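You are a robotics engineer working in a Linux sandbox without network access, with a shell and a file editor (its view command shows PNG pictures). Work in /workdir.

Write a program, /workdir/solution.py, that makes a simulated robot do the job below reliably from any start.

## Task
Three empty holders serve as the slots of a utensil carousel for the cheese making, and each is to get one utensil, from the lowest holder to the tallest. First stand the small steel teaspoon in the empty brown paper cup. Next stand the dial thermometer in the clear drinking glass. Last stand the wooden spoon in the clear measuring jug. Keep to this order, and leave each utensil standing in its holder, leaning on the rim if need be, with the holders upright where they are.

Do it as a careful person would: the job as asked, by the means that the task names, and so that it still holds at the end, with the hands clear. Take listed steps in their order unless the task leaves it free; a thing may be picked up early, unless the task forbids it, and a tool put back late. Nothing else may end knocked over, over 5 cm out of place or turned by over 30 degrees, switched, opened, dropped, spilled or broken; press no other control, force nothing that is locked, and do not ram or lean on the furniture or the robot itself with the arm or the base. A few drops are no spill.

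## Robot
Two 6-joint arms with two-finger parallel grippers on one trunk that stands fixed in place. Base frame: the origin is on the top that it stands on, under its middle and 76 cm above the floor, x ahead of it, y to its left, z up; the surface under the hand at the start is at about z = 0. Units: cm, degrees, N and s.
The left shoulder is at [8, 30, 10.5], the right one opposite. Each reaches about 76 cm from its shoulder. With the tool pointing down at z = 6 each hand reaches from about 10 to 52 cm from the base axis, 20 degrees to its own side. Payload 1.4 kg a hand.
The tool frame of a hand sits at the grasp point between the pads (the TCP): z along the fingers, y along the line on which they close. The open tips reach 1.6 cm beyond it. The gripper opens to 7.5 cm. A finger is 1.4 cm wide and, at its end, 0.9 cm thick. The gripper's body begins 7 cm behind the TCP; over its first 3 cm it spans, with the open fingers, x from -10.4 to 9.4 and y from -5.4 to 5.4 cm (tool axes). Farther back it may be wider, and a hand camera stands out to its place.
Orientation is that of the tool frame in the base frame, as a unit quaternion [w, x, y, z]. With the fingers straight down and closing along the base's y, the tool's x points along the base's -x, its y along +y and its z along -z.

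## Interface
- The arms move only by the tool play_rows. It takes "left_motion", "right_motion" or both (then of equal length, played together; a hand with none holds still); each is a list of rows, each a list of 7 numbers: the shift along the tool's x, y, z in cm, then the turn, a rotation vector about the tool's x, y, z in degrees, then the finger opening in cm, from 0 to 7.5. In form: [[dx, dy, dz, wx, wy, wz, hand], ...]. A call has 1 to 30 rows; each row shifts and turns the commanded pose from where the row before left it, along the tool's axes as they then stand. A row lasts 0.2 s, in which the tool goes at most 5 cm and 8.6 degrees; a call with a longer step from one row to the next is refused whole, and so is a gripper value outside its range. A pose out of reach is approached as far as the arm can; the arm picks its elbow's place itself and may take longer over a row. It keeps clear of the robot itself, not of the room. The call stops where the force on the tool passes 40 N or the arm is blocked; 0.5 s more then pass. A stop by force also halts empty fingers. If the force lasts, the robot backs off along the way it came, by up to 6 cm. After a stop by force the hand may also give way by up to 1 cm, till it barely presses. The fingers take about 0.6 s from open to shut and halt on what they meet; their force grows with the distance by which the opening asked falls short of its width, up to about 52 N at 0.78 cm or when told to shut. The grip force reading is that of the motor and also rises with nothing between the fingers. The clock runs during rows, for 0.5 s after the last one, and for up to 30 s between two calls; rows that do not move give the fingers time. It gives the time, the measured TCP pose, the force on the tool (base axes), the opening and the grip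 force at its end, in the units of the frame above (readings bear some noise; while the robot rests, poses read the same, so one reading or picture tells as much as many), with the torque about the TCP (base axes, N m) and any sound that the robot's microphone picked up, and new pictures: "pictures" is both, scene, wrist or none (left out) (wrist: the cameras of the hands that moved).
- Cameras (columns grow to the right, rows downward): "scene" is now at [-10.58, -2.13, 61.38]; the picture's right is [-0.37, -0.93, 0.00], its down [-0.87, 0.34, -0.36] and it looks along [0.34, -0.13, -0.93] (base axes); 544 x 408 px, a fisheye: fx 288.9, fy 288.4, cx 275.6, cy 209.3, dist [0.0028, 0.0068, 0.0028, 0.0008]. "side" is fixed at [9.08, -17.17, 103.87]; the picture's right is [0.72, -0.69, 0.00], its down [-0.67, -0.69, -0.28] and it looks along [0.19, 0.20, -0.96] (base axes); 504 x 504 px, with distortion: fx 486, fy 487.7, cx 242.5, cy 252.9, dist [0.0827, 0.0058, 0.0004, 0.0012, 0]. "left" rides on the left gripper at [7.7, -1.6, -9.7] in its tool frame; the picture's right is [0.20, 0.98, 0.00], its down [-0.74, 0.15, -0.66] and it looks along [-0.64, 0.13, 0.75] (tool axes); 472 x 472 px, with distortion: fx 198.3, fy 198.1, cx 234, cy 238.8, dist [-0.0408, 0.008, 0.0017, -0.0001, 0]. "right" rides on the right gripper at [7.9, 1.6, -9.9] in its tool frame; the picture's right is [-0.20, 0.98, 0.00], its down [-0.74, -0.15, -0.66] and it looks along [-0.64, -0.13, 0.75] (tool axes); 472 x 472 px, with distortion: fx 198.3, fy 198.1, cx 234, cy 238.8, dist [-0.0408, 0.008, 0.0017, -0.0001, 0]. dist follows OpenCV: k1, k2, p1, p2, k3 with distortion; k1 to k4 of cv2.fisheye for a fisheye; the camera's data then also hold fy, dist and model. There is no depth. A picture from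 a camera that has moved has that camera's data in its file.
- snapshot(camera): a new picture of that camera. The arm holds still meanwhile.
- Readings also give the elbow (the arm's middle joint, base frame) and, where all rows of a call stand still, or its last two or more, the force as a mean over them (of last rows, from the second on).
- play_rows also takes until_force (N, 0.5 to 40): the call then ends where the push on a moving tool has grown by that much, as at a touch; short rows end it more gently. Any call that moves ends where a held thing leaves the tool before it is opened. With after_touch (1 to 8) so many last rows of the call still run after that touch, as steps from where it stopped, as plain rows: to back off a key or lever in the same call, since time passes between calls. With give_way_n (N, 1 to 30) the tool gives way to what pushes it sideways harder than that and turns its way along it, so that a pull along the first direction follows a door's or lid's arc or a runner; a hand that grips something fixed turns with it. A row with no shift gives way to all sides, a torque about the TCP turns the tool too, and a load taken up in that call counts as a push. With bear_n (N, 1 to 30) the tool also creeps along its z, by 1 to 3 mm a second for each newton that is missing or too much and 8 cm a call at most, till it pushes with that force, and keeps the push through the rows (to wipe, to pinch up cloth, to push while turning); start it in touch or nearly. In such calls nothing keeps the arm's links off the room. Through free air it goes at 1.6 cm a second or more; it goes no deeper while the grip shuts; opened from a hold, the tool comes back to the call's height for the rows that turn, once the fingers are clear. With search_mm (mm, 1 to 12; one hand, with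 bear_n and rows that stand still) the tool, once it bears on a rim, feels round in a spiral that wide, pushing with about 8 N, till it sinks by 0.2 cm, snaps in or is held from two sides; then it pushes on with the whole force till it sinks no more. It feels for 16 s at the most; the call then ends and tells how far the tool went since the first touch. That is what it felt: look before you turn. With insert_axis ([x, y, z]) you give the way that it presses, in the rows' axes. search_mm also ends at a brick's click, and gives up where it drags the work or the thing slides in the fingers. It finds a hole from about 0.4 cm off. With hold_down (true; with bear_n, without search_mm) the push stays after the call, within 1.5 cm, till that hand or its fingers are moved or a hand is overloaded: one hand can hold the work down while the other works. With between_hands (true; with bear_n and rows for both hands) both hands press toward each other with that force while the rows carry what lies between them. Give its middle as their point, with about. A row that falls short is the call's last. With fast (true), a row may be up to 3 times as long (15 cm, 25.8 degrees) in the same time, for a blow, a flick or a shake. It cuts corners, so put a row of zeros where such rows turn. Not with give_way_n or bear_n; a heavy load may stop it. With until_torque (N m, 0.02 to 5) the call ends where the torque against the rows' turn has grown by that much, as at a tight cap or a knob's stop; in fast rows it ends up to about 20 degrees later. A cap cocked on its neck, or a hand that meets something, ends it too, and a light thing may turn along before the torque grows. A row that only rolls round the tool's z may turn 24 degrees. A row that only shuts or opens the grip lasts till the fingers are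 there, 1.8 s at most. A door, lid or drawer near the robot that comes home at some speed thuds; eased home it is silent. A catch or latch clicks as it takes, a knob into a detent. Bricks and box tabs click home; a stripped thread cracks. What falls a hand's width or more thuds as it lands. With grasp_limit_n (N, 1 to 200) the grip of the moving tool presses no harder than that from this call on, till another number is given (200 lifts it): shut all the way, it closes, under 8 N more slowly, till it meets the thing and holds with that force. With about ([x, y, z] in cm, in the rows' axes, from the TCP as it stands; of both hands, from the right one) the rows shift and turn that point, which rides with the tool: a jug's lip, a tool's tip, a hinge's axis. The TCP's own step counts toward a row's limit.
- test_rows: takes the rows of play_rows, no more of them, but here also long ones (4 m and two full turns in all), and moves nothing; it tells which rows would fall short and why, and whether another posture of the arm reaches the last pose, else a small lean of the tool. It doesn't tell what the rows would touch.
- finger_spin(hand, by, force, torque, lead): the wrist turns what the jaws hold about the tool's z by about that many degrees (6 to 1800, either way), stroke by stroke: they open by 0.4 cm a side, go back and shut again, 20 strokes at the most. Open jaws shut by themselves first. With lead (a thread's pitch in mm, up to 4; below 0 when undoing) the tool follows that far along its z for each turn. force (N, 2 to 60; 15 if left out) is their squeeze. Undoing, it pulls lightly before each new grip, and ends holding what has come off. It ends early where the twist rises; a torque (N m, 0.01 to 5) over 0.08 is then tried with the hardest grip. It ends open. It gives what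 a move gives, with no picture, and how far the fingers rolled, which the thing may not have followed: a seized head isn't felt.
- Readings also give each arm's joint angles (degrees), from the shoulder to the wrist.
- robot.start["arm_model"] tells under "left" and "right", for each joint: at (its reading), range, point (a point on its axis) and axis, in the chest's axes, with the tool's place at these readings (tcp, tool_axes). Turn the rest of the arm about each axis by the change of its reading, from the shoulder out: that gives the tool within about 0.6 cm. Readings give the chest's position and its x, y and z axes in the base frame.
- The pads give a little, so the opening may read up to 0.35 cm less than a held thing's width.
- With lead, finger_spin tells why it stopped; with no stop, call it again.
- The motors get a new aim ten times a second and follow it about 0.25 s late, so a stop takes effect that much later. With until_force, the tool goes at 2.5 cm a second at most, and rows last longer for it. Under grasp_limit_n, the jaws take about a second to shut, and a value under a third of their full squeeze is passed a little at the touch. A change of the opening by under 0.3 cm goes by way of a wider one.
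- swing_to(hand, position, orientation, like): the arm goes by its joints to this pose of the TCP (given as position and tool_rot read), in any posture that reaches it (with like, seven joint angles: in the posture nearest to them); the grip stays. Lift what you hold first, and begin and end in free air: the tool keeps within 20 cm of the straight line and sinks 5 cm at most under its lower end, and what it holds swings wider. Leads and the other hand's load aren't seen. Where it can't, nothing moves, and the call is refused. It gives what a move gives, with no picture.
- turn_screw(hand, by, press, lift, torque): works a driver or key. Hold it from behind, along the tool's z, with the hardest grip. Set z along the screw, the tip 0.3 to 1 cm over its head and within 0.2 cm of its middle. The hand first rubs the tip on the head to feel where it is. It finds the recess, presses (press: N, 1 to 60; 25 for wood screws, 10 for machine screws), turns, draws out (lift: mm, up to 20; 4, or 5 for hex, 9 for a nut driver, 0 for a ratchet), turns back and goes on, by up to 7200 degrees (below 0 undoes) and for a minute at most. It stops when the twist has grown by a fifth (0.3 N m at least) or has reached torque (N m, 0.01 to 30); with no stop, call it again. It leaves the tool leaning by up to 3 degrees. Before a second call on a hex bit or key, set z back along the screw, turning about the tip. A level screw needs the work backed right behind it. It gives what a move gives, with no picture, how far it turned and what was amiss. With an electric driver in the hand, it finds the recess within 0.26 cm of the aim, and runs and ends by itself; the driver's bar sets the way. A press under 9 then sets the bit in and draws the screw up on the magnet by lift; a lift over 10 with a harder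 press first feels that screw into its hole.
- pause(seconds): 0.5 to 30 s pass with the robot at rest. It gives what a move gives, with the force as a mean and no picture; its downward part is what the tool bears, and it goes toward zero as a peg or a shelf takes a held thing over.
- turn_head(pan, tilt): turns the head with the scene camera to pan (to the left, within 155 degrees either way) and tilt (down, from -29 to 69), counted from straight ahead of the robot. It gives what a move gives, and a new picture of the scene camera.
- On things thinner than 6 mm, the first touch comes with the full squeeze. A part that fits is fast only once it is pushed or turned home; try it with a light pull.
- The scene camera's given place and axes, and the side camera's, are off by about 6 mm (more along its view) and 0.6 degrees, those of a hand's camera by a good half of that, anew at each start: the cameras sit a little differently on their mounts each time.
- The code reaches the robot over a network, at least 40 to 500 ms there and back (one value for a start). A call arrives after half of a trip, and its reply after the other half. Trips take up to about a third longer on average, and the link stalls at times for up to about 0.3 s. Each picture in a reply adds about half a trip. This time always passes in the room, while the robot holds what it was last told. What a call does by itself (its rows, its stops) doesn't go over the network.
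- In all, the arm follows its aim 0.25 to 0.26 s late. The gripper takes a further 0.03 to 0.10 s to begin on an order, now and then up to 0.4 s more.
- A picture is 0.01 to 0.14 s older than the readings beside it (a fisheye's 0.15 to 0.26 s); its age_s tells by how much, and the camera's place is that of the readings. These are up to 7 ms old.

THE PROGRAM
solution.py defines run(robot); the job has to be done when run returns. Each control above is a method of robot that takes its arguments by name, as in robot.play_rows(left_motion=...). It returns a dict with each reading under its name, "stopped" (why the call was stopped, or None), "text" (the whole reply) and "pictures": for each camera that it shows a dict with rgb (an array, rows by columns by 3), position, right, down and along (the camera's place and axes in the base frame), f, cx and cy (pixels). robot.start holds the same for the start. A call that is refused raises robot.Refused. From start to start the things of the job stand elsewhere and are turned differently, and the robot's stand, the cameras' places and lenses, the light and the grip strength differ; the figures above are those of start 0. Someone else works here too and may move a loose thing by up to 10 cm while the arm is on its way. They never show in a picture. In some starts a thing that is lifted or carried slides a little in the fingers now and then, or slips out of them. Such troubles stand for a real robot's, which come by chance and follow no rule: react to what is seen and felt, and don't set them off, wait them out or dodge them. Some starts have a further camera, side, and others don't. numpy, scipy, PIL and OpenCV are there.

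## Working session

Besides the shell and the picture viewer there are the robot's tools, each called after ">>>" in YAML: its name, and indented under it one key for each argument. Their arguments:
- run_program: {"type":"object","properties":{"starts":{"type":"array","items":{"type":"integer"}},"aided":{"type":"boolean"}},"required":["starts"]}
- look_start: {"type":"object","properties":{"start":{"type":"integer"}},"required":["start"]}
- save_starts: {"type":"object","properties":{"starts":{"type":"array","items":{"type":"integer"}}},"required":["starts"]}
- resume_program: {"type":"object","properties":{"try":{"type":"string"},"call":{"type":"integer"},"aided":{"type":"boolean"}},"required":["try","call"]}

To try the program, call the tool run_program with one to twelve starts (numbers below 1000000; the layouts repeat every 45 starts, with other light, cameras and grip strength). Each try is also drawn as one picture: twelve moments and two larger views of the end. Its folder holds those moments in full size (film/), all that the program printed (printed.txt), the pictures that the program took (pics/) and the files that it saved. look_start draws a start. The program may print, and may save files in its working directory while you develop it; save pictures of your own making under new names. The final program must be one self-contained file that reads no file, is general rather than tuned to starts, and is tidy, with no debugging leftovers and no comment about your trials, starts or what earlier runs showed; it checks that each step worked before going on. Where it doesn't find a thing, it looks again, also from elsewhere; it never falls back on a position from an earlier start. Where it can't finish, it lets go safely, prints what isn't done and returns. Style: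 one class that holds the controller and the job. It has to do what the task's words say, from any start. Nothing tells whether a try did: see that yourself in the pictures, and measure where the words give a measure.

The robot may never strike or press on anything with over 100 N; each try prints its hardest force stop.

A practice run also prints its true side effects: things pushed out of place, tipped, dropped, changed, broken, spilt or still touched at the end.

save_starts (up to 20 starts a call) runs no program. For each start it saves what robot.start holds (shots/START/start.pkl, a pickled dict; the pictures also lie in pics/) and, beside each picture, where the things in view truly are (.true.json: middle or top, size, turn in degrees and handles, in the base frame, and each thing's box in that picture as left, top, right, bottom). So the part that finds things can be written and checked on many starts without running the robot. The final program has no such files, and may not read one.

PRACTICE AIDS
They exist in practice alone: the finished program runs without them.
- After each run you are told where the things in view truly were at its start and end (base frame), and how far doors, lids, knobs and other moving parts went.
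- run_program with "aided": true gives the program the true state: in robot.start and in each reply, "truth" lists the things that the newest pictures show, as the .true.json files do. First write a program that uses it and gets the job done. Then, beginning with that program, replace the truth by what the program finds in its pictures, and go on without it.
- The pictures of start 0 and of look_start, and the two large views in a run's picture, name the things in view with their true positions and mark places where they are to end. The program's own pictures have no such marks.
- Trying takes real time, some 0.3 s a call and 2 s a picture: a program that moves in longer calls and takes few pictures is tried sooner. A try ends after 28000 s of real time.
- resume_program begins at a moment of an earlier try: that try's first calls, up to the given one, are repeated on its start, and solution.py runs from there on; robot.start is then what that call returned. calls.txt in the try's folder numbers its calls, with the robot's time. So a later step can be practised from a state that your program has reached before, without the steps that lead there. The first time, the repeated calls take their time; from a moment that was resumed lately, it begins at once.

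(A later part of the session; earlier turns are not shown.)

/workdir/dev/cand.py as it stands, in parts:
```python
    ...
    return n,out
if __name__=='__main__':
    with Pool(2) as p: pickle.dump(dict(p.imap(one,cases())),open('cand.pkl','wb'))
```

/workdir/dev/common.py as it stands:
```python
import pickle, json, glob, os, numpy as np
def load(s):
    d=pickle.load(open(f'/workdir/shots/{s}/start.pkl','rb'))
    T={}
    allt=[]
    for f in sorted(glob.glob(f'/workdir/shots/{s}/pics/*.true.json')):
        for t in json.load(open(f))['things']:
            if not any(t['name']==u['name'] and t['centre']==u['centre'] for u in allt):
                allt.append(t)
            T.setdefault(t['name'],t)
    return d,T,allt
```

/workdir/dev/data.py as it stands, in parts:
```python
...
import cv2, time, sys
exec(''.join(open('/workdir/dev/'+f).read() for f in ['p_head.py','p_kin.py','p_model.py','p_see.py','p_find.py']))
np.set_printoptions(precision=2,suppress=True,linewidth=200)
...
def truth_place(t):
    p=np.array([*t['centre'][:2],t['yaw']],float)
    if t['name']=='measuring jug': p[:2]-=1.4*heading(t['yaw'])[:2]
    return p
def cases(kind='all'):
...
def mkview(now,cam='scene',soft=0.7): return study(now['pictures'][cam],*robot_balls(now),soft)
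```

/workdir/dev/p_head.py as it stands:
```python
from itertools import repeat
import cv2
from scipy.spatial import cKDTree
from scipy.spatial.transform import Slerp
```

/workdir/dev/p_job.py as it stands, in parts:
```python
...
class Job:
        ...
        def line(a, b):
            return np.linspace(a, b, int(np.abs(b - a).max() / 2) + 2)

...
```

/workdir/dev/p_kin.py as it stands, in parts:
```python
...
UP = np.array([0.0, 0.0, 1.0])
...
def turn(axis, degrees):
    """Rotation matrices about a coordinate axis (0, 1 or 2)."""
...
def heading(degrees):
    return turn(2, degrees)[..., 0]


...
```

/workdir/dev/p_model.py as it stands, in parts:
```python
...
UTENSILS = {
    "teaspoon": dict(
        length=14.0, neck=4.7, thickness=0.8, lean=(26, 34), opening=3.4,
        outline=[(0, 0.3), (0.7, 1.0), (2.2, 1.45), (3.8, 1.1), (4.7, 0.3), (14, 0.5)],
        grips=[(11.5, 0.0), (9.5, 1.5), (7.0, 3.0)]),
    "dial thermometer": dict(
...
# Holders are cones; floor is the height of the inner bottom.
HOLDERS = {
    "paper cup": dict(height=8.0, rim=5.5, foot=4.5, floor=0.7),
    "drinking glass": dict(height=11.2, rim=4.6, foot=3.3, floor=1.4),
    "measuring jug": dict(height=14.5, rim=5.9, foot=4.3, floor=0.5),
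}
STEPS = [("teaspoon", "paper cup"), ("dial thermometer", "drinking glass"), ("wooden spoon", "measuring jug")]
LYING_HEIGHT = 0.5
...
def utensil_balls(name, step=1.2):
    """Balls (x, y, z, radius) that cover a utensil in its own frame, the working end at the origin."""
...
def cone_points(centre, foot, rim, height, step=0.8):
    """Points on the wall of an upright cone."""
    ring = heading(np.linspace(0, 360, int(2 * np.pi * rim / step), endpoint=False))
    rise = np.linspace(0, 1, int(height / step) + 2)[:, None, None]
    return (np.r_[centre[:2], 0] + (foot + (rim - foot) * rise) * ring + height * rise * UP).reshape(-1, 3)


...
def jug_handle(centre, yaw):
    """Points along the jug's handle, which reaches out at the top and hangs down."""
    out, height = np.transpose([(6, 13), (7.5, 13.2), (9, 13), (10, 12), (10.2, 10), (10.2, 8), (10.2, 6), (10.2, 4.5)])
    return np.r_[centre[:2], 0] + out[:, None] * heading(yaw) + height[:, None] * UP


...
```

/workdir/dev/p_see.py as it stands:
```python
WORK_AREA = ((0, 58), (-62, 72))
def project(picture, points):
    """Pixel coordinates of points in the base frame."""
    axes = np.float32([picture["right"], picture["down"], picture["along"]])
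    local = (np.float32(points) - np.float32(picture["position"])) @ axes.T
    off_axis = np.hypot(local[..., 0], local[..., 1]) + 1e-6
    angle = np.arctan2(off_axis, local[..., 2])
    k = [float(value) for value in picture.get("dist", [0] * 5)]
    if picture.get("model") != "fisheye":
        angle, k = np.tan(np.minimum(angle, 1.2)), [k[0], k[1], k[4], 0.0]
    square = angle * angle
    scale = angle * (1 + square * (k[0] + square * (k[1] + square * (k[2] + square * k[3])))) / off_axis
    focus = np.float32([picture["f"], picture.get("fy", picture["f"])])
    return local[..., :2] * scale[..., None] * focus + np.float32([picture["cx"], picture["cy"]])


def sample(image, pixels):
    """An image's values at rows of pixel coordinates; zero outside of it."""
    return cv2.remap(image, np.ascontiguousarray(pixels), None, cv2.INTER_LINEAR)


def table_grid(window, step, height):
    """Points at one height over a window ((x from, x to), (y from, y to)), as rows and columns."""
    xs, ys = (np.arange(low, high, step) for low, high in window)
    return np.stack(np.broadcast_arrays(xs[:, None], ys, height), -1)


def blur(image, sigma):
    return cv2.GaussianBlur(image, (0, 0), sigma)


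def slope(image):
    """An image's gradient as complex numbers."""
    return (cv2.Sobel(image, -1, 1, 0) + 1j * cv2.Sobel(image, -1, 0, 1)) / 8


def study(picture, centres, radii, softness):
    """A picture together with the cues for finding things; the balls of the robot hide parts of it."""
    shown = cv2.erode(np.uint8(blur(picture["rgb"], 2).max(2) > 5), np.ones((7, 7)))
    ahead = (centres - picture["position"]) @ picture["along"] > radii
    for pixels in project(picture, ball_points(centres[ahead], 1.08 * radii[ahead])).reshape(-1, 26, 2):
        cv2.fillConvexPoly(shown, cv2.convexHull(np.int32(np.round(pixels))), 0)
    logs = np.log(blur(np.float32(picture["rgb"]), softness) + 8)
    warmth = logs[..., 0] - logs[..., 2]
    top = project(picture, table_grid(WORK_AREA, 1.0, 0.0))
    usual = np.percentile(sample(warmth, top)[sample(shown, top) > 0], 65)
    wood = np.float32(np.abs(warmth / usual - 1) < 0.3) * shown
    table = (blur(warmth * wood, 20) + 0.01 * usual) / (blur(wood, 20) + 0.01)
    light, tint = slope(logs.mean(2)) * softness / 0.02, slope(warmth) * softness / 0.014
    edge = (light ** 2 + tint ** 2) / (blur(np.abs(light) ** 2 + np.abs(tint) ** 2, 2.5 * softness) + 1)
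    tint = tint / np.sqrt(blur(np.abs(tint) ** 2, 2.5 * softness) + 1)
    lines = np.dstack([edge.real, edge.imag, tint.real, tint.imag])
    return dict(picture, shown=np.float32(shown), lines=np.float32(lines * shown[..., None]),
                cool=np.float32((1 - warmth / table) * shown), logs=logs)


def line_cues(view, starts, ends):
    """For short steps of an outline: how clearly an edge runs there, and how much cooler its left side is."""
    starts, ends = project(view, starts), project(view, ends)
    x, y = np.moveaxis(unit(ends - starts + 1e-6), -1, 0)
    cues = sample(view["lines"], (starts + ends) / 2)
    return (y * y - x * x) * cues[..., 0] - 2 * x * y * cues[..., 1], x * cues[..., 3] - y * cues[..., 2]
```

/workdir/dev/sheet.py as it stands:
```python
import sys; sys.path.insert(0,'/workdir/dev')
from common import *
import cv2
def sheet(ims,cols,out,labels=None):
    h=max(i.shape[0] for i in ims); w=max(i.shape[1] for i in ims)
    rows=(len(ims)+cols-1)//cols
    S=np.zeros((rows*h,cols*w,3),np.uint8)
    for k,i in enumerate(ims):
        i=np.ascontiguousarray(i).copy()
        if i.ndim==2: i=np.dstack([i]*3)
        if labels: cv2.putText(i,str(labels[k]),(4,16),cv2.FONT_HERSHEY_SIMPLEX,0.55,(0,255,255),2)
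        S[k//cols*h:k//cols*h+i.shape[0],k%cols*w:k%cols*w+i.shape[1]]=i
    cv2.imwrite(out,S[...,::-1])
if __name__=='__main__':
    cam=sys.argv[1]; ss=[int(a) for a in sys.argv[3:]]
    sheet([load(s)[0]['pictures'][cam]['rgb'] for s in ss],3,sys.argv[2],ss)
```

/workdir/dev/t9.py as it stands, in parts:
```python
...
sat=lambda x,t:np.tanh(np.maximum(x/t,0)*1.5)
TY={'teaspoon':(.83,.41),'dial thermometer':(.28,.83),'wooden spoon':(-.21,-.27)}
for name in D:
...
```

```bash
cd /workdir/dev; python3 - <<'E'
s=open('p_see.py').read()
a=s.index('    wood = np.float32'); b=s.index('def line_cues')
s=s[:a]+'''    bare = np.float32(np.abs(warmth / usual - 1) < 0.3) * shown

    def over_table(image, reach):
        return image - (blur(image * bare, reach) + 1e-3 * np.median(image[bare > 0])) / (blur(bare, reach) + 1e-3)

    light, yellow = logs.mean(2), logs[..., 1] - (logs[..., 0] + logs[..., 2]) / 2
    tones = np.dstack([-over_table(warmth, 16) / usual, np.clip(10 * over_table(yellow, 10), -0.6, 0.6),
                       np.clip(over_table(light, 6), -0.5, 0.5)])
    shade, tint = slope(light) * softness / 0.02, slope(warmth) * softness / 0.014
    edge = (shade ** 2 + tint ** 2) / (blur(np.abs(shade) ** 2 + np.abs(tint) ** 2, 2.5 * softness) + 1)
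    tint = tint / np.sqrt(blur(np.abs(tint) ** 2, 2.5 * softness) + 1)
    lines = np.dstack([edge.real, edge.imag, tint.real, tint.imag])
    return dict(picture, shown=np.float32(shown), logs=logs,
                lines=np.float32(lines * shown[..., None]), tones=np.float32(tones * shown[..., None]))


'''+s[b:]
open('p_see.py','w').write(s)
E
cat > p_find.py <<'E'


def utensil_pattern(name):
    """Samples of a lying utensil as complex numbers round its middle, for its working end and its top end.

    Each part has points on the outline, the outline's direction there, points inside and points around.
    """
    spec = UTENSILS[name]
    along, half = np.transpose(spec["outline"])
    side = spec["length"] / 2 - along + 1j * half
    corners = np.r_[side, side[::-1].conj(), side[0]]
    run = np.r_[0, np.cumsum(np.abs(np.diff(corners)))]
    loop = np.interp(np.linspace(0, run[-1], 81), run, corners)
    outline, steps = (loop[1:] + loop[:-1]) / 2, np.diff(loop)
    balls = utensil_balls(name, spec["length"] / 16)
    inside = spec["length"] / 2 + balls[:, 0] + 1j * balls[:, 1]
    ends = np.outer((-1, 1), spec["length"] / 2 + np.array([1.2, 1.6, 2.0])).ravel()
    around = np.r_[(outline - 1.4j * steps / np.abs(steps))[::2], ends]
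    split = spec["length"] / 2 - spec["neck"]
    return [(outline[keep(outline.real, split)], np.degrees(np.angle(steps))[keep(outline.real, split)],
             inside[keep(inside.real, split)], around[keep(around.real, split)]) for keep in (np.greater, np.less)]


def match_utensil(view, name, window, yaws, step, W):
    """The best place (x, y, yaw) for a lying utensil within a window, and its score."""
    spec = UTENSILS[name]
    rim = int((spec["length"] / 2 + 2.5) / step) + 1
    grid = table_grid(np.add(window, [-rim * step, rim * step]), step, LYING_HEIGHT + 0.3)
    edge, cooler = np.moveaxis([line_cues(view, grid - 0.1 * d, grid + 0.1 * d) for d in heading(np.arange(12) * 15.0)], 1, 0)
    cool, yellow, light = np.moveaxis(sample(view["tones"], project(view, grid)), -1, 0)
    foreign = np.clip(np.abs(cool) - 0.05, 0, 0.5)
    rows, columns = np.subtract(cool.shape, 2 * rim)

    def mean(points, layers):
        total = np.zeros((rows, columns), np.float32)
        for cell, layer in zip(np.round(points / step) + rim * (1 + 1j), layers):
            total += layer[int(cell.real):int(cell.real) + rows, int(cell.imag):int(cell.imag) + columns]
        return total / len(points)

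    parts = [(np.concatenate([w[0] * edge + w[1] * cooler, w[0] * edge - w[1] * cooler]),
              w[2] * yellow + w[3] * light, w[4] * foreign, *pattern) for w, pattern in zip(W, utensil_pattern(name))]
    best = np.full((rows, columns), -np.inf, np.float32)
    best_yaw = np.zeros_like(best)
    for yaw in yaws:
        spin = np.exp(1j * np.radians(yaw))
        total = sum(mean(outline * spin, (lines[k] for k in np.int32(np.round((angles + yaw) / 15)) % 24))
                    + mean(inside * spin, repeat(inner)) + mean(around * spin, repeat(outer))
                    for lines, inner, outer, outline, angles, inside, around in parts)
        best_yaw[total > best] = yaw
        best = np.maximum(best, total)
    return best, best_yaw, grid[rim:-rim, 0, 0], grid[0, rim:-rim, 1]
E
cat > mine.py <<'E'
from data import *
from multiprocessing import Pool
from scipy.optimize import minimize
cv2.setNumThreads(1)
W0={'teaspoon':[[1.5,.3,-2,-1.2,-13],[2.2,1,-.7,-1.8,-5]],'dial thermometer':[[1.6,4,-4,-3,-9],[.4,1.2,-1,1,-6]],'wooden spoon':[[3.7,-2.9,12,2,-25],[5,-1.1,1.2,1,-30]]}
WW=pickle.load(open('W.pkl','rb')) if os.path.exists('W.pkl') else W0
def feats(v,name,places):
    places=np.array(places,float); spin=np.exp(1j*np.radians(places[:,2]))[:,None]; c=(places[:,0]+1j*places[:,1])[:,None]
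    Wd=lambda p:(lambda z:np.stack([z.real,z.imag,np.full(z.shape,0.8)],-1))(c+p*spin)
    F=[]
    for o,a,i,ar in utensil_pattern(name):
        d=np.exp(1j*np.radians(a)); e,k=line_cues(v,Wd(o-0.1*d),Wd(o+0.1*d))
        t=sample(v['tones'],project(v,Wd(i))).mean(1); f=np.clip(abs(sample(v['tones'],project(v,Wd(ar)))[...,0])-0.05,0,.5).mean(1)
        F+=[e.mean(1),k.mean(1),t[:,1],t[:,2],f]
    return np.array(F).T
def one(c):
    n,d,T=c; v=mkview(d); out={}
    for name in UTENSILS:
        if name not in T: continue
        tp=truth_place(T[name]); L=UTENSILS[name]['length']
        P=np.r_[tp[:2],0.5]+np.linspace(-L/2,L/2,20)[:,None]*heading(tp[2]); vis=sample(v['shown'],project(v,P[None])).mean()
        B,Y,xs,ys=match_utensil(v,name,WORK_AREA,np.arange(0,360,3.0),0.35,[[float(x) for x in w] for w in WW[name]])
        dist=np.hypot(xs[:,None]-tp[0],ys-tp[1]); dy=(Y-tp[2]+180)%360-180
        near=(dist<2.8)&(abs(dy)<8); far=(dist>L/2+1)|((abs(dy)>20))
        i=np.unravel_index(np.argmax(np.where(near,B,-9)),B.shape)
        pos=(xs[i[0]],ys[i[1]],Y[i]) if near.any() and vis>0.85 else None; ts=B[i]
        F=np.where(far,B,-9); neg=[]; fs=F.max(); best=np.unravel_index(np.argmax(B),B.shape)
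        for k in range(15):
            i=np.unravel_index(np.argmax(F),B.shape); neg.append((xs[i[0]],ys[i[1]],Y[i])); F[max(i[0]-4,0):i[0]+5,max(i[1]-4,0):i[1]+5]=-9
        out[name]=dict(n=n,vis=vis,pos=pos,neg=neg,X=feats(v,name,([pos] if pos else [])+neg),ts=ts,fs=fs,err=(xs[best[0]]-tp[0],ys[best[1]]-tp[1],dy[best]))
    return out
def report(R):
    for name in UTENSILS:
        r=[o[name] for o in R if name in o]; g=[x for x in r if x['vis']>0.85]; ts=np.array([x['ts'] for x in g]); m=np.median(ts); E=np.array([x['err'] for x in g]); ok=(abs(E)<[3,3,10]).all(1)
        print(name,len(g),'wrong',(~ok).sum(),'med %.2f'%m,'true',np.sort(ts)[[0,1,2,5]]/m,'false',np.sort([x['fs'] for x in r])[::-1][[0,1,3,10]]/m,'err',E[ok].mean(0),E[ok].std(0))
        print('   low',[(x['n'],round(float(x['ts']/m),2),round(float(x['fs']/m),2)) for x in sorted(g,key=lambda x:x['ts']-x['fs'])[:4]],'high',[(x['n'],np.round(x['neg'][0]).astype(int).tolist()) for x in sorted(r,key=lambda x:-x['fs'])[:4]])
def refit(R,old):
    W={}
    for name in UTENSILS:
        P=np.array([o[name]['X'][0] for o in R if name in o and o[name]['pos']]); N=np.vstack([o[name]['X'][bool(o[name]['pos']):] for o in R+old if name in o])
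        X=np.vstack([P,N]); s=np.r_[np.ones(len(P)),-np.ones(len(N))]; sd=X.std(0); Z=np.c_[X/sd,np.ones(len(X))]; wt=np.where(s>0,5,1)
        bounds=[(0,None),(None,None),(None,None),(None,None),(None,0)]*2+[(None,None)]
        if name=='dial thermometer': bounds[8]=(0,0)
        w=minimize(lambda w:(wt*np.maximum(1-s*(Z@w),0)**2).sum()+20*(w[:-1]**2).sum(),np.zeros(11),bounds=bounds).x[:-1]/sd
        W[name]=np.round(w/np.median(P@w),2).reshape(2,5).tolist(); print(name,W[name])
    return W
if __name__=='__main__':
    with Pool(2) as p: R=list(p.imap(one,cases()))
    report(R)
    old=pickle.load(open('mine.pkl','rb')) if os.path.exists('mine.pkl') else []
    pickle.dump(old+R,open('mine.pkl','wb'))
    pickle.dump(refit(R,old),open('W.pkl','wb'))
E
rm -f W.pkl mine.pkl; export OMP_NUM_THREADS=1 OPENBLAS_NUM_THREADS=1; time python3 mine.py; python3 mine.py
```

```text
teaspoon 107 wrong 0 med 5.72 true [0.66 0.72 0.76 0.8 ] false [0.79 0.78 0.75 0.73] err [0.26 0.23 0.29] [0.6  0.55 2.11]
   low [('s28', 0.78, 0.74), ('s2', 0.8, 0.75), ('08_4.1', 0.8, 0.73), ('08_4.2', 0.8, 0.72)] high [('s11', [15, 1, 27]), ('s87', [38, 31, 267]), ('08_5.0', [36, 30, 96]), ('s2', [35, 17, 96])]
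dial thermometer 109 wrong 0 med 6.66 true [0.79 0.8  0.8  0.84] false [0.83 0.82 0.79 0.69] err [ 0.34  0.28 -0.16] [0.71 0.64 1.13]
   low [('s71', 0.79, 0.63), ('07_3.0', 0.95, 0.79), ('08_1.2', 0.9, 0.71), ('s49', 0.93, 0.73)] high [('s17', [31, 68, 90]), ('s35', [26, 62, 90]), ('s19', [34, -8, 90]), ('07_3.0', [32, 63, 90])]
wooden spoon 108 wrong 1 med 9.54 true [0.78 0.81 0.85 0.87] false [0.88 0.81 0.78 0.75] err [0.03 0.18 0.02] [0.76 0.75 1.77]
   low [('s20', 0.97, 0.88), ('s37', 0.89, 0.74), ('s22', 0.78, 0.63), ('s67', 0.86, 0.67)] high [('s20', [42, -4, 255]), ('s76', [34, 36, 303]), ('s32', [39, -3, 270]), ('08_0.2', [23, 19, 78])]
teaspoon [[0.26, 0.14, -0.32, -0.16, -4.12], [0.26, 0.13, -0.16, -0.42, -1.21]]
dial thermometer [[0.2, 0.63, -0.65, -0.33, -1.7], [0.05, 0.23, -0.48, 0.0, -1.33]]
wooden spoon [[0.33, -0.34, 1.68, 0.65, -2.38], [0.45, -0.16, 0.32, 0.12, -7.65]]
teaspoon 107 wrong 0 med 0.96 true [0.63 0.74 0.74 0.79] false [0.8  0.8  0.77 0.68] err [0.26 0.24 0.4 ] [0.61 0.56 1.83]
   low [('08_4.1', 0.8, 0.68), ('s2', 0.82, 0.71), ('s59', 0.77, 0.64), ('08_4.2', 0.8, 0.67)] high [('07_0.0', [16, -3, 231]), ('08_0.1', [16, -3, 231]), ('s0', [16, -3, 231]), ('08_0.2', [16, -3, 231])]
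dial thermometer 109 wrong 0 med 1.05 true [0.77 0.77 0.79 0.83] false [0.8  0.8  0.77 0.68] err [ 0.34  0.28 -0.16] [0.71 0.62 1.13]
   low [('s71', 0.77, 0.59), ('08_1.2', 0.94, 0.73), ('07_3.0', 0.98, 0.77), ('s17', 1.02, 0.8)] high [('s35', [26, 63, 90]), ('s17', [31, 69, 90]), ('s19', [25, 10, 174]), ('07_3.0', [32, 63, 90])]
wooden spoon 108 wrong 1 med 0.99 true [0.8  0.83 0.83 0.87] false [0.77 0.77 0.77 0.71] err [0.06 0.23 0.05] [0.74 0.74 1.84]
   low [('s49', 0.93, 0.76), ('s37', 0.86, 0.65), ('s53', 0.83, 0.61), ('s20', 0.99, 0.77)] high [('s30', [22, -44, 12]), ('s20', [42, -4, 255]), ('s81', [12, -6, 66]), ('s34', [29, 38, 252])]
teaspoon [[0.31, 0.14, -0.25, -0.08, -5.78], [0.21, 0.17, -0.23, -0.48, -1.66]]
dial thermometer [[0.22, 0.6, -0.69, -0.34, -1.83], [0.04, 0.25, -0.46, 0.0, -1.48]]
wooden spoon [[0.33, -0.31, 1.7, 0.66, -2.69], [0.45, -0.19, 0.26, 0.12, -8.26]]
real	3m39.127s
user	6m13.683s
sys	0m13.626s
```

```bash
cd /workdir/dev; sed -i 's/np.float32(\[picture\["cx"\], picture\["cy"\]\])/np.float32([picture["cx"] - 0.5, picture["cy"] - 0.5])/' p_see.py
cat > t10.py <<'E'
from data import *
from sheet import sheet
ims=[]
for k,(n,d,T) in enumerate(cases('logs')):
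    if k not in (4,10,13): continue
    v=mkview(d); row=[];row2=[]
    for name,sp in HOLDERS.items():
        c=truth_place(T[name]); m=project(v,[c[0],c[1],sp['height']/2]); Z=3.4; x0,y0=m-[40,40]
        M=np.float32([[Z,0,-Z*x0],[0,Z,-Z*y0]])
        a=cv2.warpAffine(v['rgb'],M,(270,270),flags=cv2.INTER_CUBIC)
        b=np.dstack([np.uint8(np.clip(cv2.warpAffine(v['tones'][...,0].copy(),M,(270,270),flags=cv2.INTER_CUBIC)*200+110,0,255))]*3)
        for r,z in((sp['rim'],sp['height']),(sp['foot'],0)):
            for p in (project(v,np.r_[c[:2],z]+r*heading(np.arange(0,360,15.)))-[x0,y0])*Z: cv2.circle(b,(int(p[0]),int(p[1])),1,(255,0,0),-1)
        if 'jug' in name:
            for p in (project(v,jug_handle(c,c[2]))-[x0,y0])*Z: cv2.circle(b,(int(p[0]),int(p[1])),1,(0,255,0),-1)
        ims+=[a,b]
sheet(ims,6,'/workdir/view/a.png')
E
python3 t10.py
```

```text
(no output)
```

View /workdir/view/a.png

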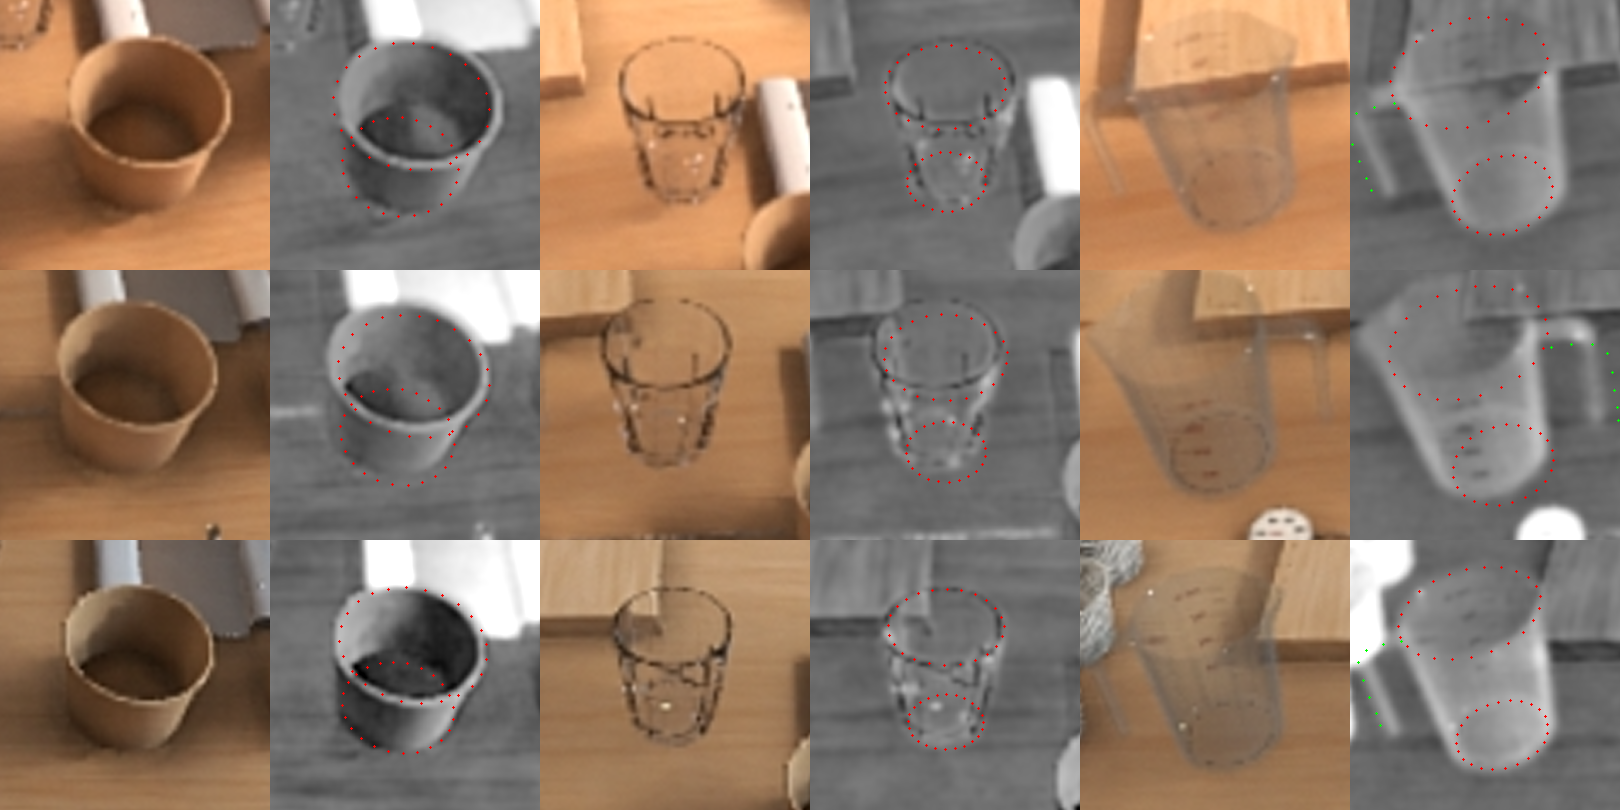

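```bash
cd /workdir/dev; cat > p_hold.py <<'E'


def holder_pattern(spec):
    """Samples of a holder seen along +x: its outlines as polylines, then points in its mouth and on its wall."""
    def on_cone(angles, rise, part=1.0):
        rise = np.reshape(rise, (-1, 1))
        return part * (spec["foot"] + (spec["rim"] - spec["foot"]) * rise) * heading(angles) + spec["height"] * rise * UP

    down = np.linspace(0.9, 0.1, 7)
    outlines = [on_cone(np.linspace(103, -103, 15), 1), on_cone(np.linspace(257, 103, 12), 1), on_cone(-103, down),
                on_cone(np.linspace(257, 103, 10), 0), on_cone(103, down[::-1])]
    mouth = on_cone(np.arange(0, 360, 45), 1, 0.55)
    wall = on_cone(np.tile([135, 165, 195, 225], 3), np.repeat([0.2, 0.45, 0.7], 4))
    return outlines, mouth, wall


def holder_cues(view, spec, centres):
    """For each place of a holder: how well its outlines and its tones are met."""
    away = centres - view["position"]
    axes = turn(2, np.degrees(np.arctan2(away[:, 1], away[:, 0]))).transpose(0, 2, 1)
    outlines, mouth, wall = holder_pattern(spec)
    cues = []
    for outline in outlines:
        points = centres[:, None] + outline @ axes
        cues += [cue.mean(1) for cue in line_cues(view, points[:, :-1], points[:, 1:])]
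    for points, tone in zip((mouth, wall), spec["tones"]):
        tones = sample(view["tones"], project(view, centres[:, None] + points @ axes))
        cues += [np.minimum(np.abs(tones[..., 0] - tone), 0.4).mean(1), tones[..., 2].mean(1)]
    return np.transpose(cues)
E
sed -i "s/'p_find.py'\]/'p_find.py','p_hold.py']/" data.py
cat > hg.py <<'E'
from data import *
V=[(n,mkview(d),T) for n,d,T in cases()]
for v in V: v[1].pop('logs')
TON={'paper cup':(-.25,-.1),'drinking glass':(0,.08),'measuring jug':(.15,.28)}
def vis(v,sp,c): return sample(v['shown'],project(v,cone_points(c,sp['foot'],sp['rim'],sp['height'],2)[None])).mean()
for name,sp0 in HOLDERS.items():
    use=[(v,truth_place(T[name])) for n,v,T in V if name in T and vis(v,sp0,truth_place(T[name]))>0.95][::2]
    off=table_grid(((-2,2.1),(-2,2.1)),0.2,0).reshape(-1,3)
    def ev(sp):
        out=[];E=[];Fs=[]
        for v,c in use:
            F=holder_cues(v,sp,np.r_[c[:2],0]+off); s=F[:,0:10:2].sum(1)+(F[:,1:10:2].sum(1) if 'jug' in name else 0); i=s.argmax(); out.append(s[i]); E.append(off[i]); Fs.append(F[i])
        return np.mean(out),np.array(E),np.array(Fs)
    sp=dict(sp0,tones=TON[name])
    for it in range(2):
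        for k in ('rim','foot'):
            vals=sp[k]+np.arange(-.4,.41,.1); sc=[ev(dict(sp,**{k:x}))[0] for x in vals]; sp[k]=vals[np.argmax(sc)]
    s,E,F=ev(sp); print(name,len(use),sp,s,'err',E.mean(0),E.std(0)); print('  ',F.mean(0),'\n  ',F.std(0))
    for pts,lab in zip(holder_pattern(sp)[1:],'mw'):
        tt=[]
        for (v,c),e in zip(use,E):
            cc=np.r_[c[:2],0]+e; a=cc-v['position']; tt.append(np.median(sample(v['tones'],project(v,(cc+pts@turn(2,np.degrees(np.arctan2(a[1],a[0]))).T)[None]))[0],0))
        print('   ',lab,np.mean(tt,0),np.std(tt,0))
E
python3 hg.py
```

```text
paper cup 59 {'height': 8.0, 'rim': np.float64(5.3), 'foot': np.float64(4.8), 'floor': 0.7, 'tones': (-0.25, -0.1)} 5.8579535 err [ 0.17 -0.04  0.  ] [0.63 0.58 0.  ]
   [ 1.28  0.8   1.64  1.04  1.39 -0.61  1.16  0.44  0.39  0.03  0.17 -0.13  0.2  -0.02] 
   [0.21 0.29 0.13 0.13 0.24 0.28 0.16 0.42 0.22 0.23 0.04 0.08 0.07 0.09]
    m [-0.18  0.04 -0.09] [0.11 0.05 0.1 ]
    w [-0.19 -0.01 -0.02] [0.18 0.06 0.1 ]
drinking glass 55 {'height': 11.2, 'rim': np.float64(4.8), 'foot': np.float64(3.6999999999999997), 'floor': 1.4, 'tones': (0, 0.08)} 4.2237587 err [ 0.48 -0.05  0.  ] [0.81 0.53 0.  ]
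   [ 0.9   0.49  1.1  -0.66  0.93 -0.2   0.66 -0.64  0.62 -0.06  0.04  0.05  0.08 -0.07] 
   [0.19 0.21 0.22 0.17 0.28 0.5  0.17 0.25 0.28 0.33 0.03 0.03 0.02 0.03]
    m [0.01 0.02 0.05] [0.03 0.02 0.02]
    w [ 0.05 -0.08 -0.04] [0.03 0.02 0.03]
measuring jug 47 {'height': 14.5, 'rim': np.float64(5.1), 'foot': np.float64(3.5), 'floor': 0.5, 'tones': (0.15, 0.28)} 3.178908 err [-0.03  0.01  0.  ] [0.84 0.59 0.  ]
   [ 0.04  0.02  0.42  0.51  0.28  0.56  0.27 -0.01  0.45  0.64  0.09  0.    0.1   0.02] 
   [0.14 0.18 0.25 0.22 0.17 0.25 0.19 0.4  0.15 0.15 0.03 0.05 0.04 0.02]
    m [ 0.09 -0.01  0.02] [0.05 0.06 0.05]
    w [ 0.26 -0.08  0.02] [0.1  0.04 0.03]
```

```bash
cd /workdir/dev; python3 - <<'E'
s=open('p_hold.py').read()
s=s.replace('''[on_cone(np.linspace(103, -103, 15), 1), on_cone(np.linspace(257, 103, 12), 1), on_cone(-103, down),
                on_cone(np.linspace(257, 103, 10), 0), on_cone(103, down[::-1])]''','''[on_cone(np.linspace(-103, 103, 15), 1), on_cone(np.linspace(103, 257, 12), 1), on_cone(103, down),
                on_cone(np.linspace(103, 257, 10), 0), on_cone(257, down[::-1])]''')
open('p_hold.py','w').write(s)
E
python3 hg.py
```

```text
paper cup 59 {'height': 8.0, 'rim': np.float64(5.3), 'foot': np.float64(4.8), 'floor': 0.7, 'tones': (-0.25, -0.1)} 5.8579545 err [ 0.17 -0.04  0.  ] [0.63 0.58 0.  ]
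   [ 1.28 -0.8   1.64 -1.04  0.39 -0.03  1.16 -0.44  1.39  0.61  0.17 -0.13  0.2  -0.02] 
   [0.21 0.29 0.13 0.13 0.22 0.23 0.16 0.42 0.24 0.28 0.04 0.08 0.07 0.09]
    m [-0.18  0.04 -0.09] [0.11 0.05 0.1 ]
    w [-0.19 -0.01 -0.02] [0.18 0.06 0.1 ]
drinking glass 55 {'height': 11.2, 'rim': np.float64(4.8), 'foot': np.float64(3.6999999999999997), 'floor': 1.4, 'tones': (0, 0.08)} 4.2237587 err [ 0.48 -0.05  0.  ] [0.81 0.53 0.  ]
   [ 0.9  -0.49  1.1   0.66  0.62  0.06  0.66  0.64  0.93  0.2   0.04  0.05  0.08 -0.07] 
   [0.19 0.21 0.22 0.17 0.28 0.33 0.17 0.25 0.28 0.5  0.03 0.03 0.02 0.03]
    m [0.01 0.02 0.05] [0.03 0.02 0.02]
    w [ 0.05 -0.08 -0.04] [0.03 0.02 0.03]
measuring jug 47 {'height': 14.5, 'rim': np.float64(6.199999999999999), 'foot': np.float64(4.999999999999999), 'floor': 0.5, 'tones': (0.15, 0.28)} 8.995233 err [0.29 0.15 0.  ] [0.74 0.61 0.  ]
   [ 0.39  0.43  0.41 -0.14  1.46  1.24  1.43  1.21  1.35  1.22  0.09 -0.    0.12  0.  ] 
   [0.14 0.15 0.18 0.16 0.12 0.08 0.1  0.05 0.15 0.05 0.02 0.03 0.05 0.03]
    m [ 0.1  -0.01  0.02] [0.05 0.05 0.03]
    w [ 0.35 -0.13  0.01] [0.1  0.03 0.03]
```

```bash
cd /workdir/dev; python3 - <<'E'
s=open('p_model.py').read()
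a=s.index('HOLDERS = {'); b=s.index('STEPS =')
s=s[:a]+'''HOLDERS = {
    "paper cup": dict(height=8.0, rim=5.35, foot=4.7, floor=0.6, tones=(-0.18, -0.18)),
    "drinking glass": dict(height=11.2, rim=4.75, foot=3.6, floor=1.4, tones=(0.0, 0.05)),
    "measuring jug": dict(height=14.5, rim=6.15, foot=4.95, floor=0.5, tones=(0.1, 0.33)),
}
'''+s[b:]
open('p_model.py','w').write(s)
s=open('p_hold.py').read()
a=s.index('    cues = []')
s=s[:a]+'''    far, near, left, foot, right = (np.mean(line_cues(view, points[:, :-1], points[:, 1:]), -1)
                                    for points in (centres[:, None] + outline @ axes for outline in outlines))
    misfit = [np.minimum(np.abs(sample(view["tones"], project(view, centres[:, None] + points @ axes))[..., 0] - tone), 0.5).mean(1)
              for points, tone in zip((mouth, wall), spec["tones"])]
    return np.vstack([far, near, (left + right) / 2, foot, misfit]).T
'''
open('p_hold.py','w').write(s)
E
cat > hmine.py <<'E'
from data import *
from multiprocessing import Pool
from scipy.optimize import minimize
cv2.setNumThreads(1)
W0={'paper cup':[1,-.3,1,-.3,1,0,.5,0,-5,-2],'drinking glass':[1,0,1,0,1,0,1,0,-5,-5],'measuring jug':[.3,.3,.3,0,1,1,1,1,-3,-3]}
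WW=pickle.load(open('HW.pkl','rb')) if os.path.exists('HW.pkl') else W0
def one(c):
    n,d,T=c; v=mkview(d); out={}
    G=table_grid(((10,68),(-55,78)),0.4,0)
    for name,sp in HOLDERS.items():
        if name not in T: continue
        tp=truth_place(T[name]); vis=sample(v['shown'],project(v,cone_points(tp,sp['foot'],sp['rim'],sp['height'],2)[None])).mean()
        X=np.array([holder_cues(v,sp,g) for g in G]); B=X@WW[name]
        dist=np.hypot(G[...,0]-tp[0],G[...,1]-tp[1])
        i=np.unravel_index(np.argmax(np.where(dist<2.8,B,-99)),B.shape); pos=vis>0.8; rows=[X[i]] if pos else []; ts=B[i]
        F=np.where(dist>4,B,-99); fs=F.max(); best=np.unravel_index(np.argmax(B),B.shape); neg=[]
        for k in range(15):
            i=np.unravel_index(np.argmax(F),B.shape); neg.append(G[i]); rows.append(X[i]); F[max(i[0]-4,0):i[0]+5,max(i[1]-4,0):i[1]+5]=-99
        out[name]=dict(n=n,vis=vis,pos=pos,neg=neg,X=np.array(rows),ts=ts,fs=fs,err=G[best][:2]-tp[:2])
    return out
def report(R):
    for name in HOLDERS:
        r=[o[name] for o in R if name in o]; g=[x for x in r if x['vis']>0.8]; ts=np.array([x['ts'] for x in g]); m=np.median(ts); E=np.array([x['err'] for x in g]); ok=(abs(E)<3).all(1)
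        print(name,len(g),'wrong',(~ok).sum(),'med %.2f'%m,'true',np.sort(ts)[[0,1,2,5]]/m,'false',np.sort([x['fs'] for x in r])[::-1][[0,1,3,10]]/m,'err',E[ok].mean(0),E[ok].std(0))
        print('   low',[(x['n'],round(float(x['ts']/m),2),round(float(x['fs']/m),2)) for x in sorted(g,key=lambda x:x['ts']-x['fs'])[:4]],'high',[(x['n'],np.round(x['neg'][0][:2]).astype(int).tolist()) for x in sorted(r,key=lambda x:-x['fs'])[:4]])
def refit(R,old):
    W={}
    for name in HOLDERS:
        P=np.array([o[name]['X'][0] for o in R if name in o and o[name]['pos']]); N=np.vstack([o[name]['X'][int(o[name]['pos']):] for o in R+old if name in o])
        X=np.vstack([P,N]); s=np.r_[np.ones(len(P)),-np.ones(len(N))]; sd=X.std(0); Z=np.c_[X/sd,np.ones(len(X))]; wt=np.where(s>0,5,1)
        bounds=[(0.15,None),(None,None)]*4+[(None,0)]*2+[(None,None)]
        w=minimize(lambda w:(wt*np.maximum(1-s*(Z@w),0)**2).sum()+20*(w[:-1]**2).sum(),np.zeros(11),bounds=bounds).x[:-1]/sd
        W[name]=np.round(w/np.median(P@w),2).tolist(); print(name,W[name])
    return W
if __name__=='__main__':
    with Pool(2) as p: R=list(p.imap(one,cases()))
    report(R)
    old=pickle.load(open('hmine.pkl','rb')) if os.path.exists('hmine.pkl') else []
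    pickle.dump(old+R,open('hmine.pkl','wb'))
    pickle.dump(refit(R,old),open('HW.pkl','wb'))
E
export OMP_NUM_THREADS=1 OPENBLAS_NUM_THREADS=1; time python3 hmine.py; python3 hmine.py
```

```text
paper cup 117 wrong 0 med 3.46 true [0.59 0.62 0.66 0.7 ] false [0.56 0.52 0.5  0.45] err [0.25 0.02] [0.67 0.6 ]
   low [('s26', 0.66, 0.56), ('08_6.0', 0.62, 0.42), ('08_6.2', 0.67, 0.39), ('s31', 0.69, 0.41)] high [('s26', [68, -7]), ('08_0.2', [68, -38]), ('s11', [38, -29]), ('s40', [38, -21])]
drinking glass 111 wrong 3 med 2.72 true [0.52 0.57 0.64 0.67] false [0.92 0.89 0.85 0.72] err [ 0.54 -0.  ] [0.82 0.6 ]
   low [('s89', 0.52, 0.65), ('s9', 0.82, 0.92), ('s46', 0.84, 0.81), ('s53', 0.64, 0.58)] high [('s9', [28, -20]), ('s20', [34, -13]), ('s65', [34, -13]), ('08_4.0', [30, -17])]
measuring jug 102 wrong 0 med 4.96 true [0.83 0.86 0.88 0.89] false [0.56 0.54 0.5  0.45] err [0.28 0.16] [0.77 0.64]
   low [('s36', 0.83, 0.45), ('08_0.0', 0.89, 0.49), ('08_4.0', 0.94, 0.5), ('s12', 0.9, 0.45)] high [('s35', [48, 39]), ('s0', [48, 39]), ('s4', [49, 41]), ('08_4.0', [49, 41])]
paper cup [0.2, -0.03, 0.23, -0.22, 0.11, 0.0, 0.17, -0.05, -0.5, -0.2]
drinking glass [0.41, -0.01, 0.25, 0.24, 0.12, 0.09, 0.15, 0.27, -0.8, -1.31]
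measuring jug [0.2, 0.09, 0.23, -0.18, 0.17, 0.28, 0.12, 0.11, -0.63, -0.72]
paper cup 117 wrong 0 med 1.00 true [0.8  0.83 0.83 0.86] false [0.57 0.56 0.53 0.51] err [0.27 0.01] [0.66 0.6 ]
   low [('s26', 0.87, 0.57), ('s6', 0.83, 0.51), ('08_6.0', 0.86, 0.52), ('s0', 0.91, 0.53)] high [('s26', [68, -7]), ('s43', [66, -23]), ('s35', [51, -5]), ('s0', [49, -10])]
drinking glass 111 wrong 1 med 0.99 true [0.67 0.69 0.71 0.77] false [0.56 0.56 0.52 0.49] err [0.54 0.  ] [0.84 0.59]
   low [('s89', 0.69, 0.51), ('08_4.1', 0.79, 0.49), ('s53', 0.71, 0.42), ('08_0.1', 0.77, 0.46)] high [('08_5.2', [46, 53]), ('s2', [40, 9]), ('s17', [42, 21]), ('s20', [35, -12])]
measuring jug 102 wrong 0 med 0.99 true [0.73 0.79 0.81 0.86] false [0.4  0.4  0.39 0.34] err [0.42 0.23] [0.77 0.65]
   low [('08_0.0', 0.73, 0.39), ('s36', 0.79, 0.37), ('s12', 0.83, 0.4), ('s81', 0.81, 0.3)] high [('08_5.1', [53, 44]), ('s12', [66, 9]), ('s53', [46, 24]), ('08_0.0', [49, 39])]
paper cup [0.13, -0.03, 0.25, -0.24, 0.12, 0.01, 0.16, -0.06, -0.29, -0.24]
drinking glass [0.42, -0.05, 0.22, 0.26, 0.11, 0.16, 0.16, 0.25, -0.98, -1.19]
measuring jug [0.16, 0.12, 0.15, -0.16, 0.17, 0.31, 0.13, 0.1, -0.51, -0.63]
real	2m47.980s
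user	5m26.938s
sys	0m1.574s
```

```bash
cd /workdir/dev; cat > t11.py <<'E'
from data import *
from sheet import sheet
ims=[]
G=table_grid(((-8,16),(-45,45)),0.06,1.0)[::-1,::-1]
acc=[]
for n,d,T in cases('logs'):
    if abs(d['head pan, tilt'][0])<1 and len(ims)<2:
        p=d['pictures']['scene']; ims.append(cv2.remap(p['rgb'],project(p,G),None,cv2.INTER_CUBIC))
for n,d,T in cases('shots'):
    p=d['pictures']['scene']; im=cv2.remap(p['rgb'],project(p,G),None,cv2.INTER_LINEAR)[::2,::2].astype(np.float32); im[im.max(2)==0]=np.nan; acc.append(im.astype(np.float16))
m=cv2.resize(np.uint8(np.nanmedian(np.array(acc),0)),ims[0].shape[1::-1]); ims.append(m)
for im in ims:
    for y in range(-40,41,5): cv2.line(im,(int((45-y)/.06),0),(int((45-y)/.06),400),(0,255,255),1) if y%10==0 else 0
    for x in (0,5,10): cv2.line(im,(0,int((16-x)/.06)),(1500,int((16-x)/.06)),(0,255,255),1)
sheet(ims,1,'/workdir/view/a.png')
E
python3 t11.py 2>/dev/null
```

```text
(no output)
```

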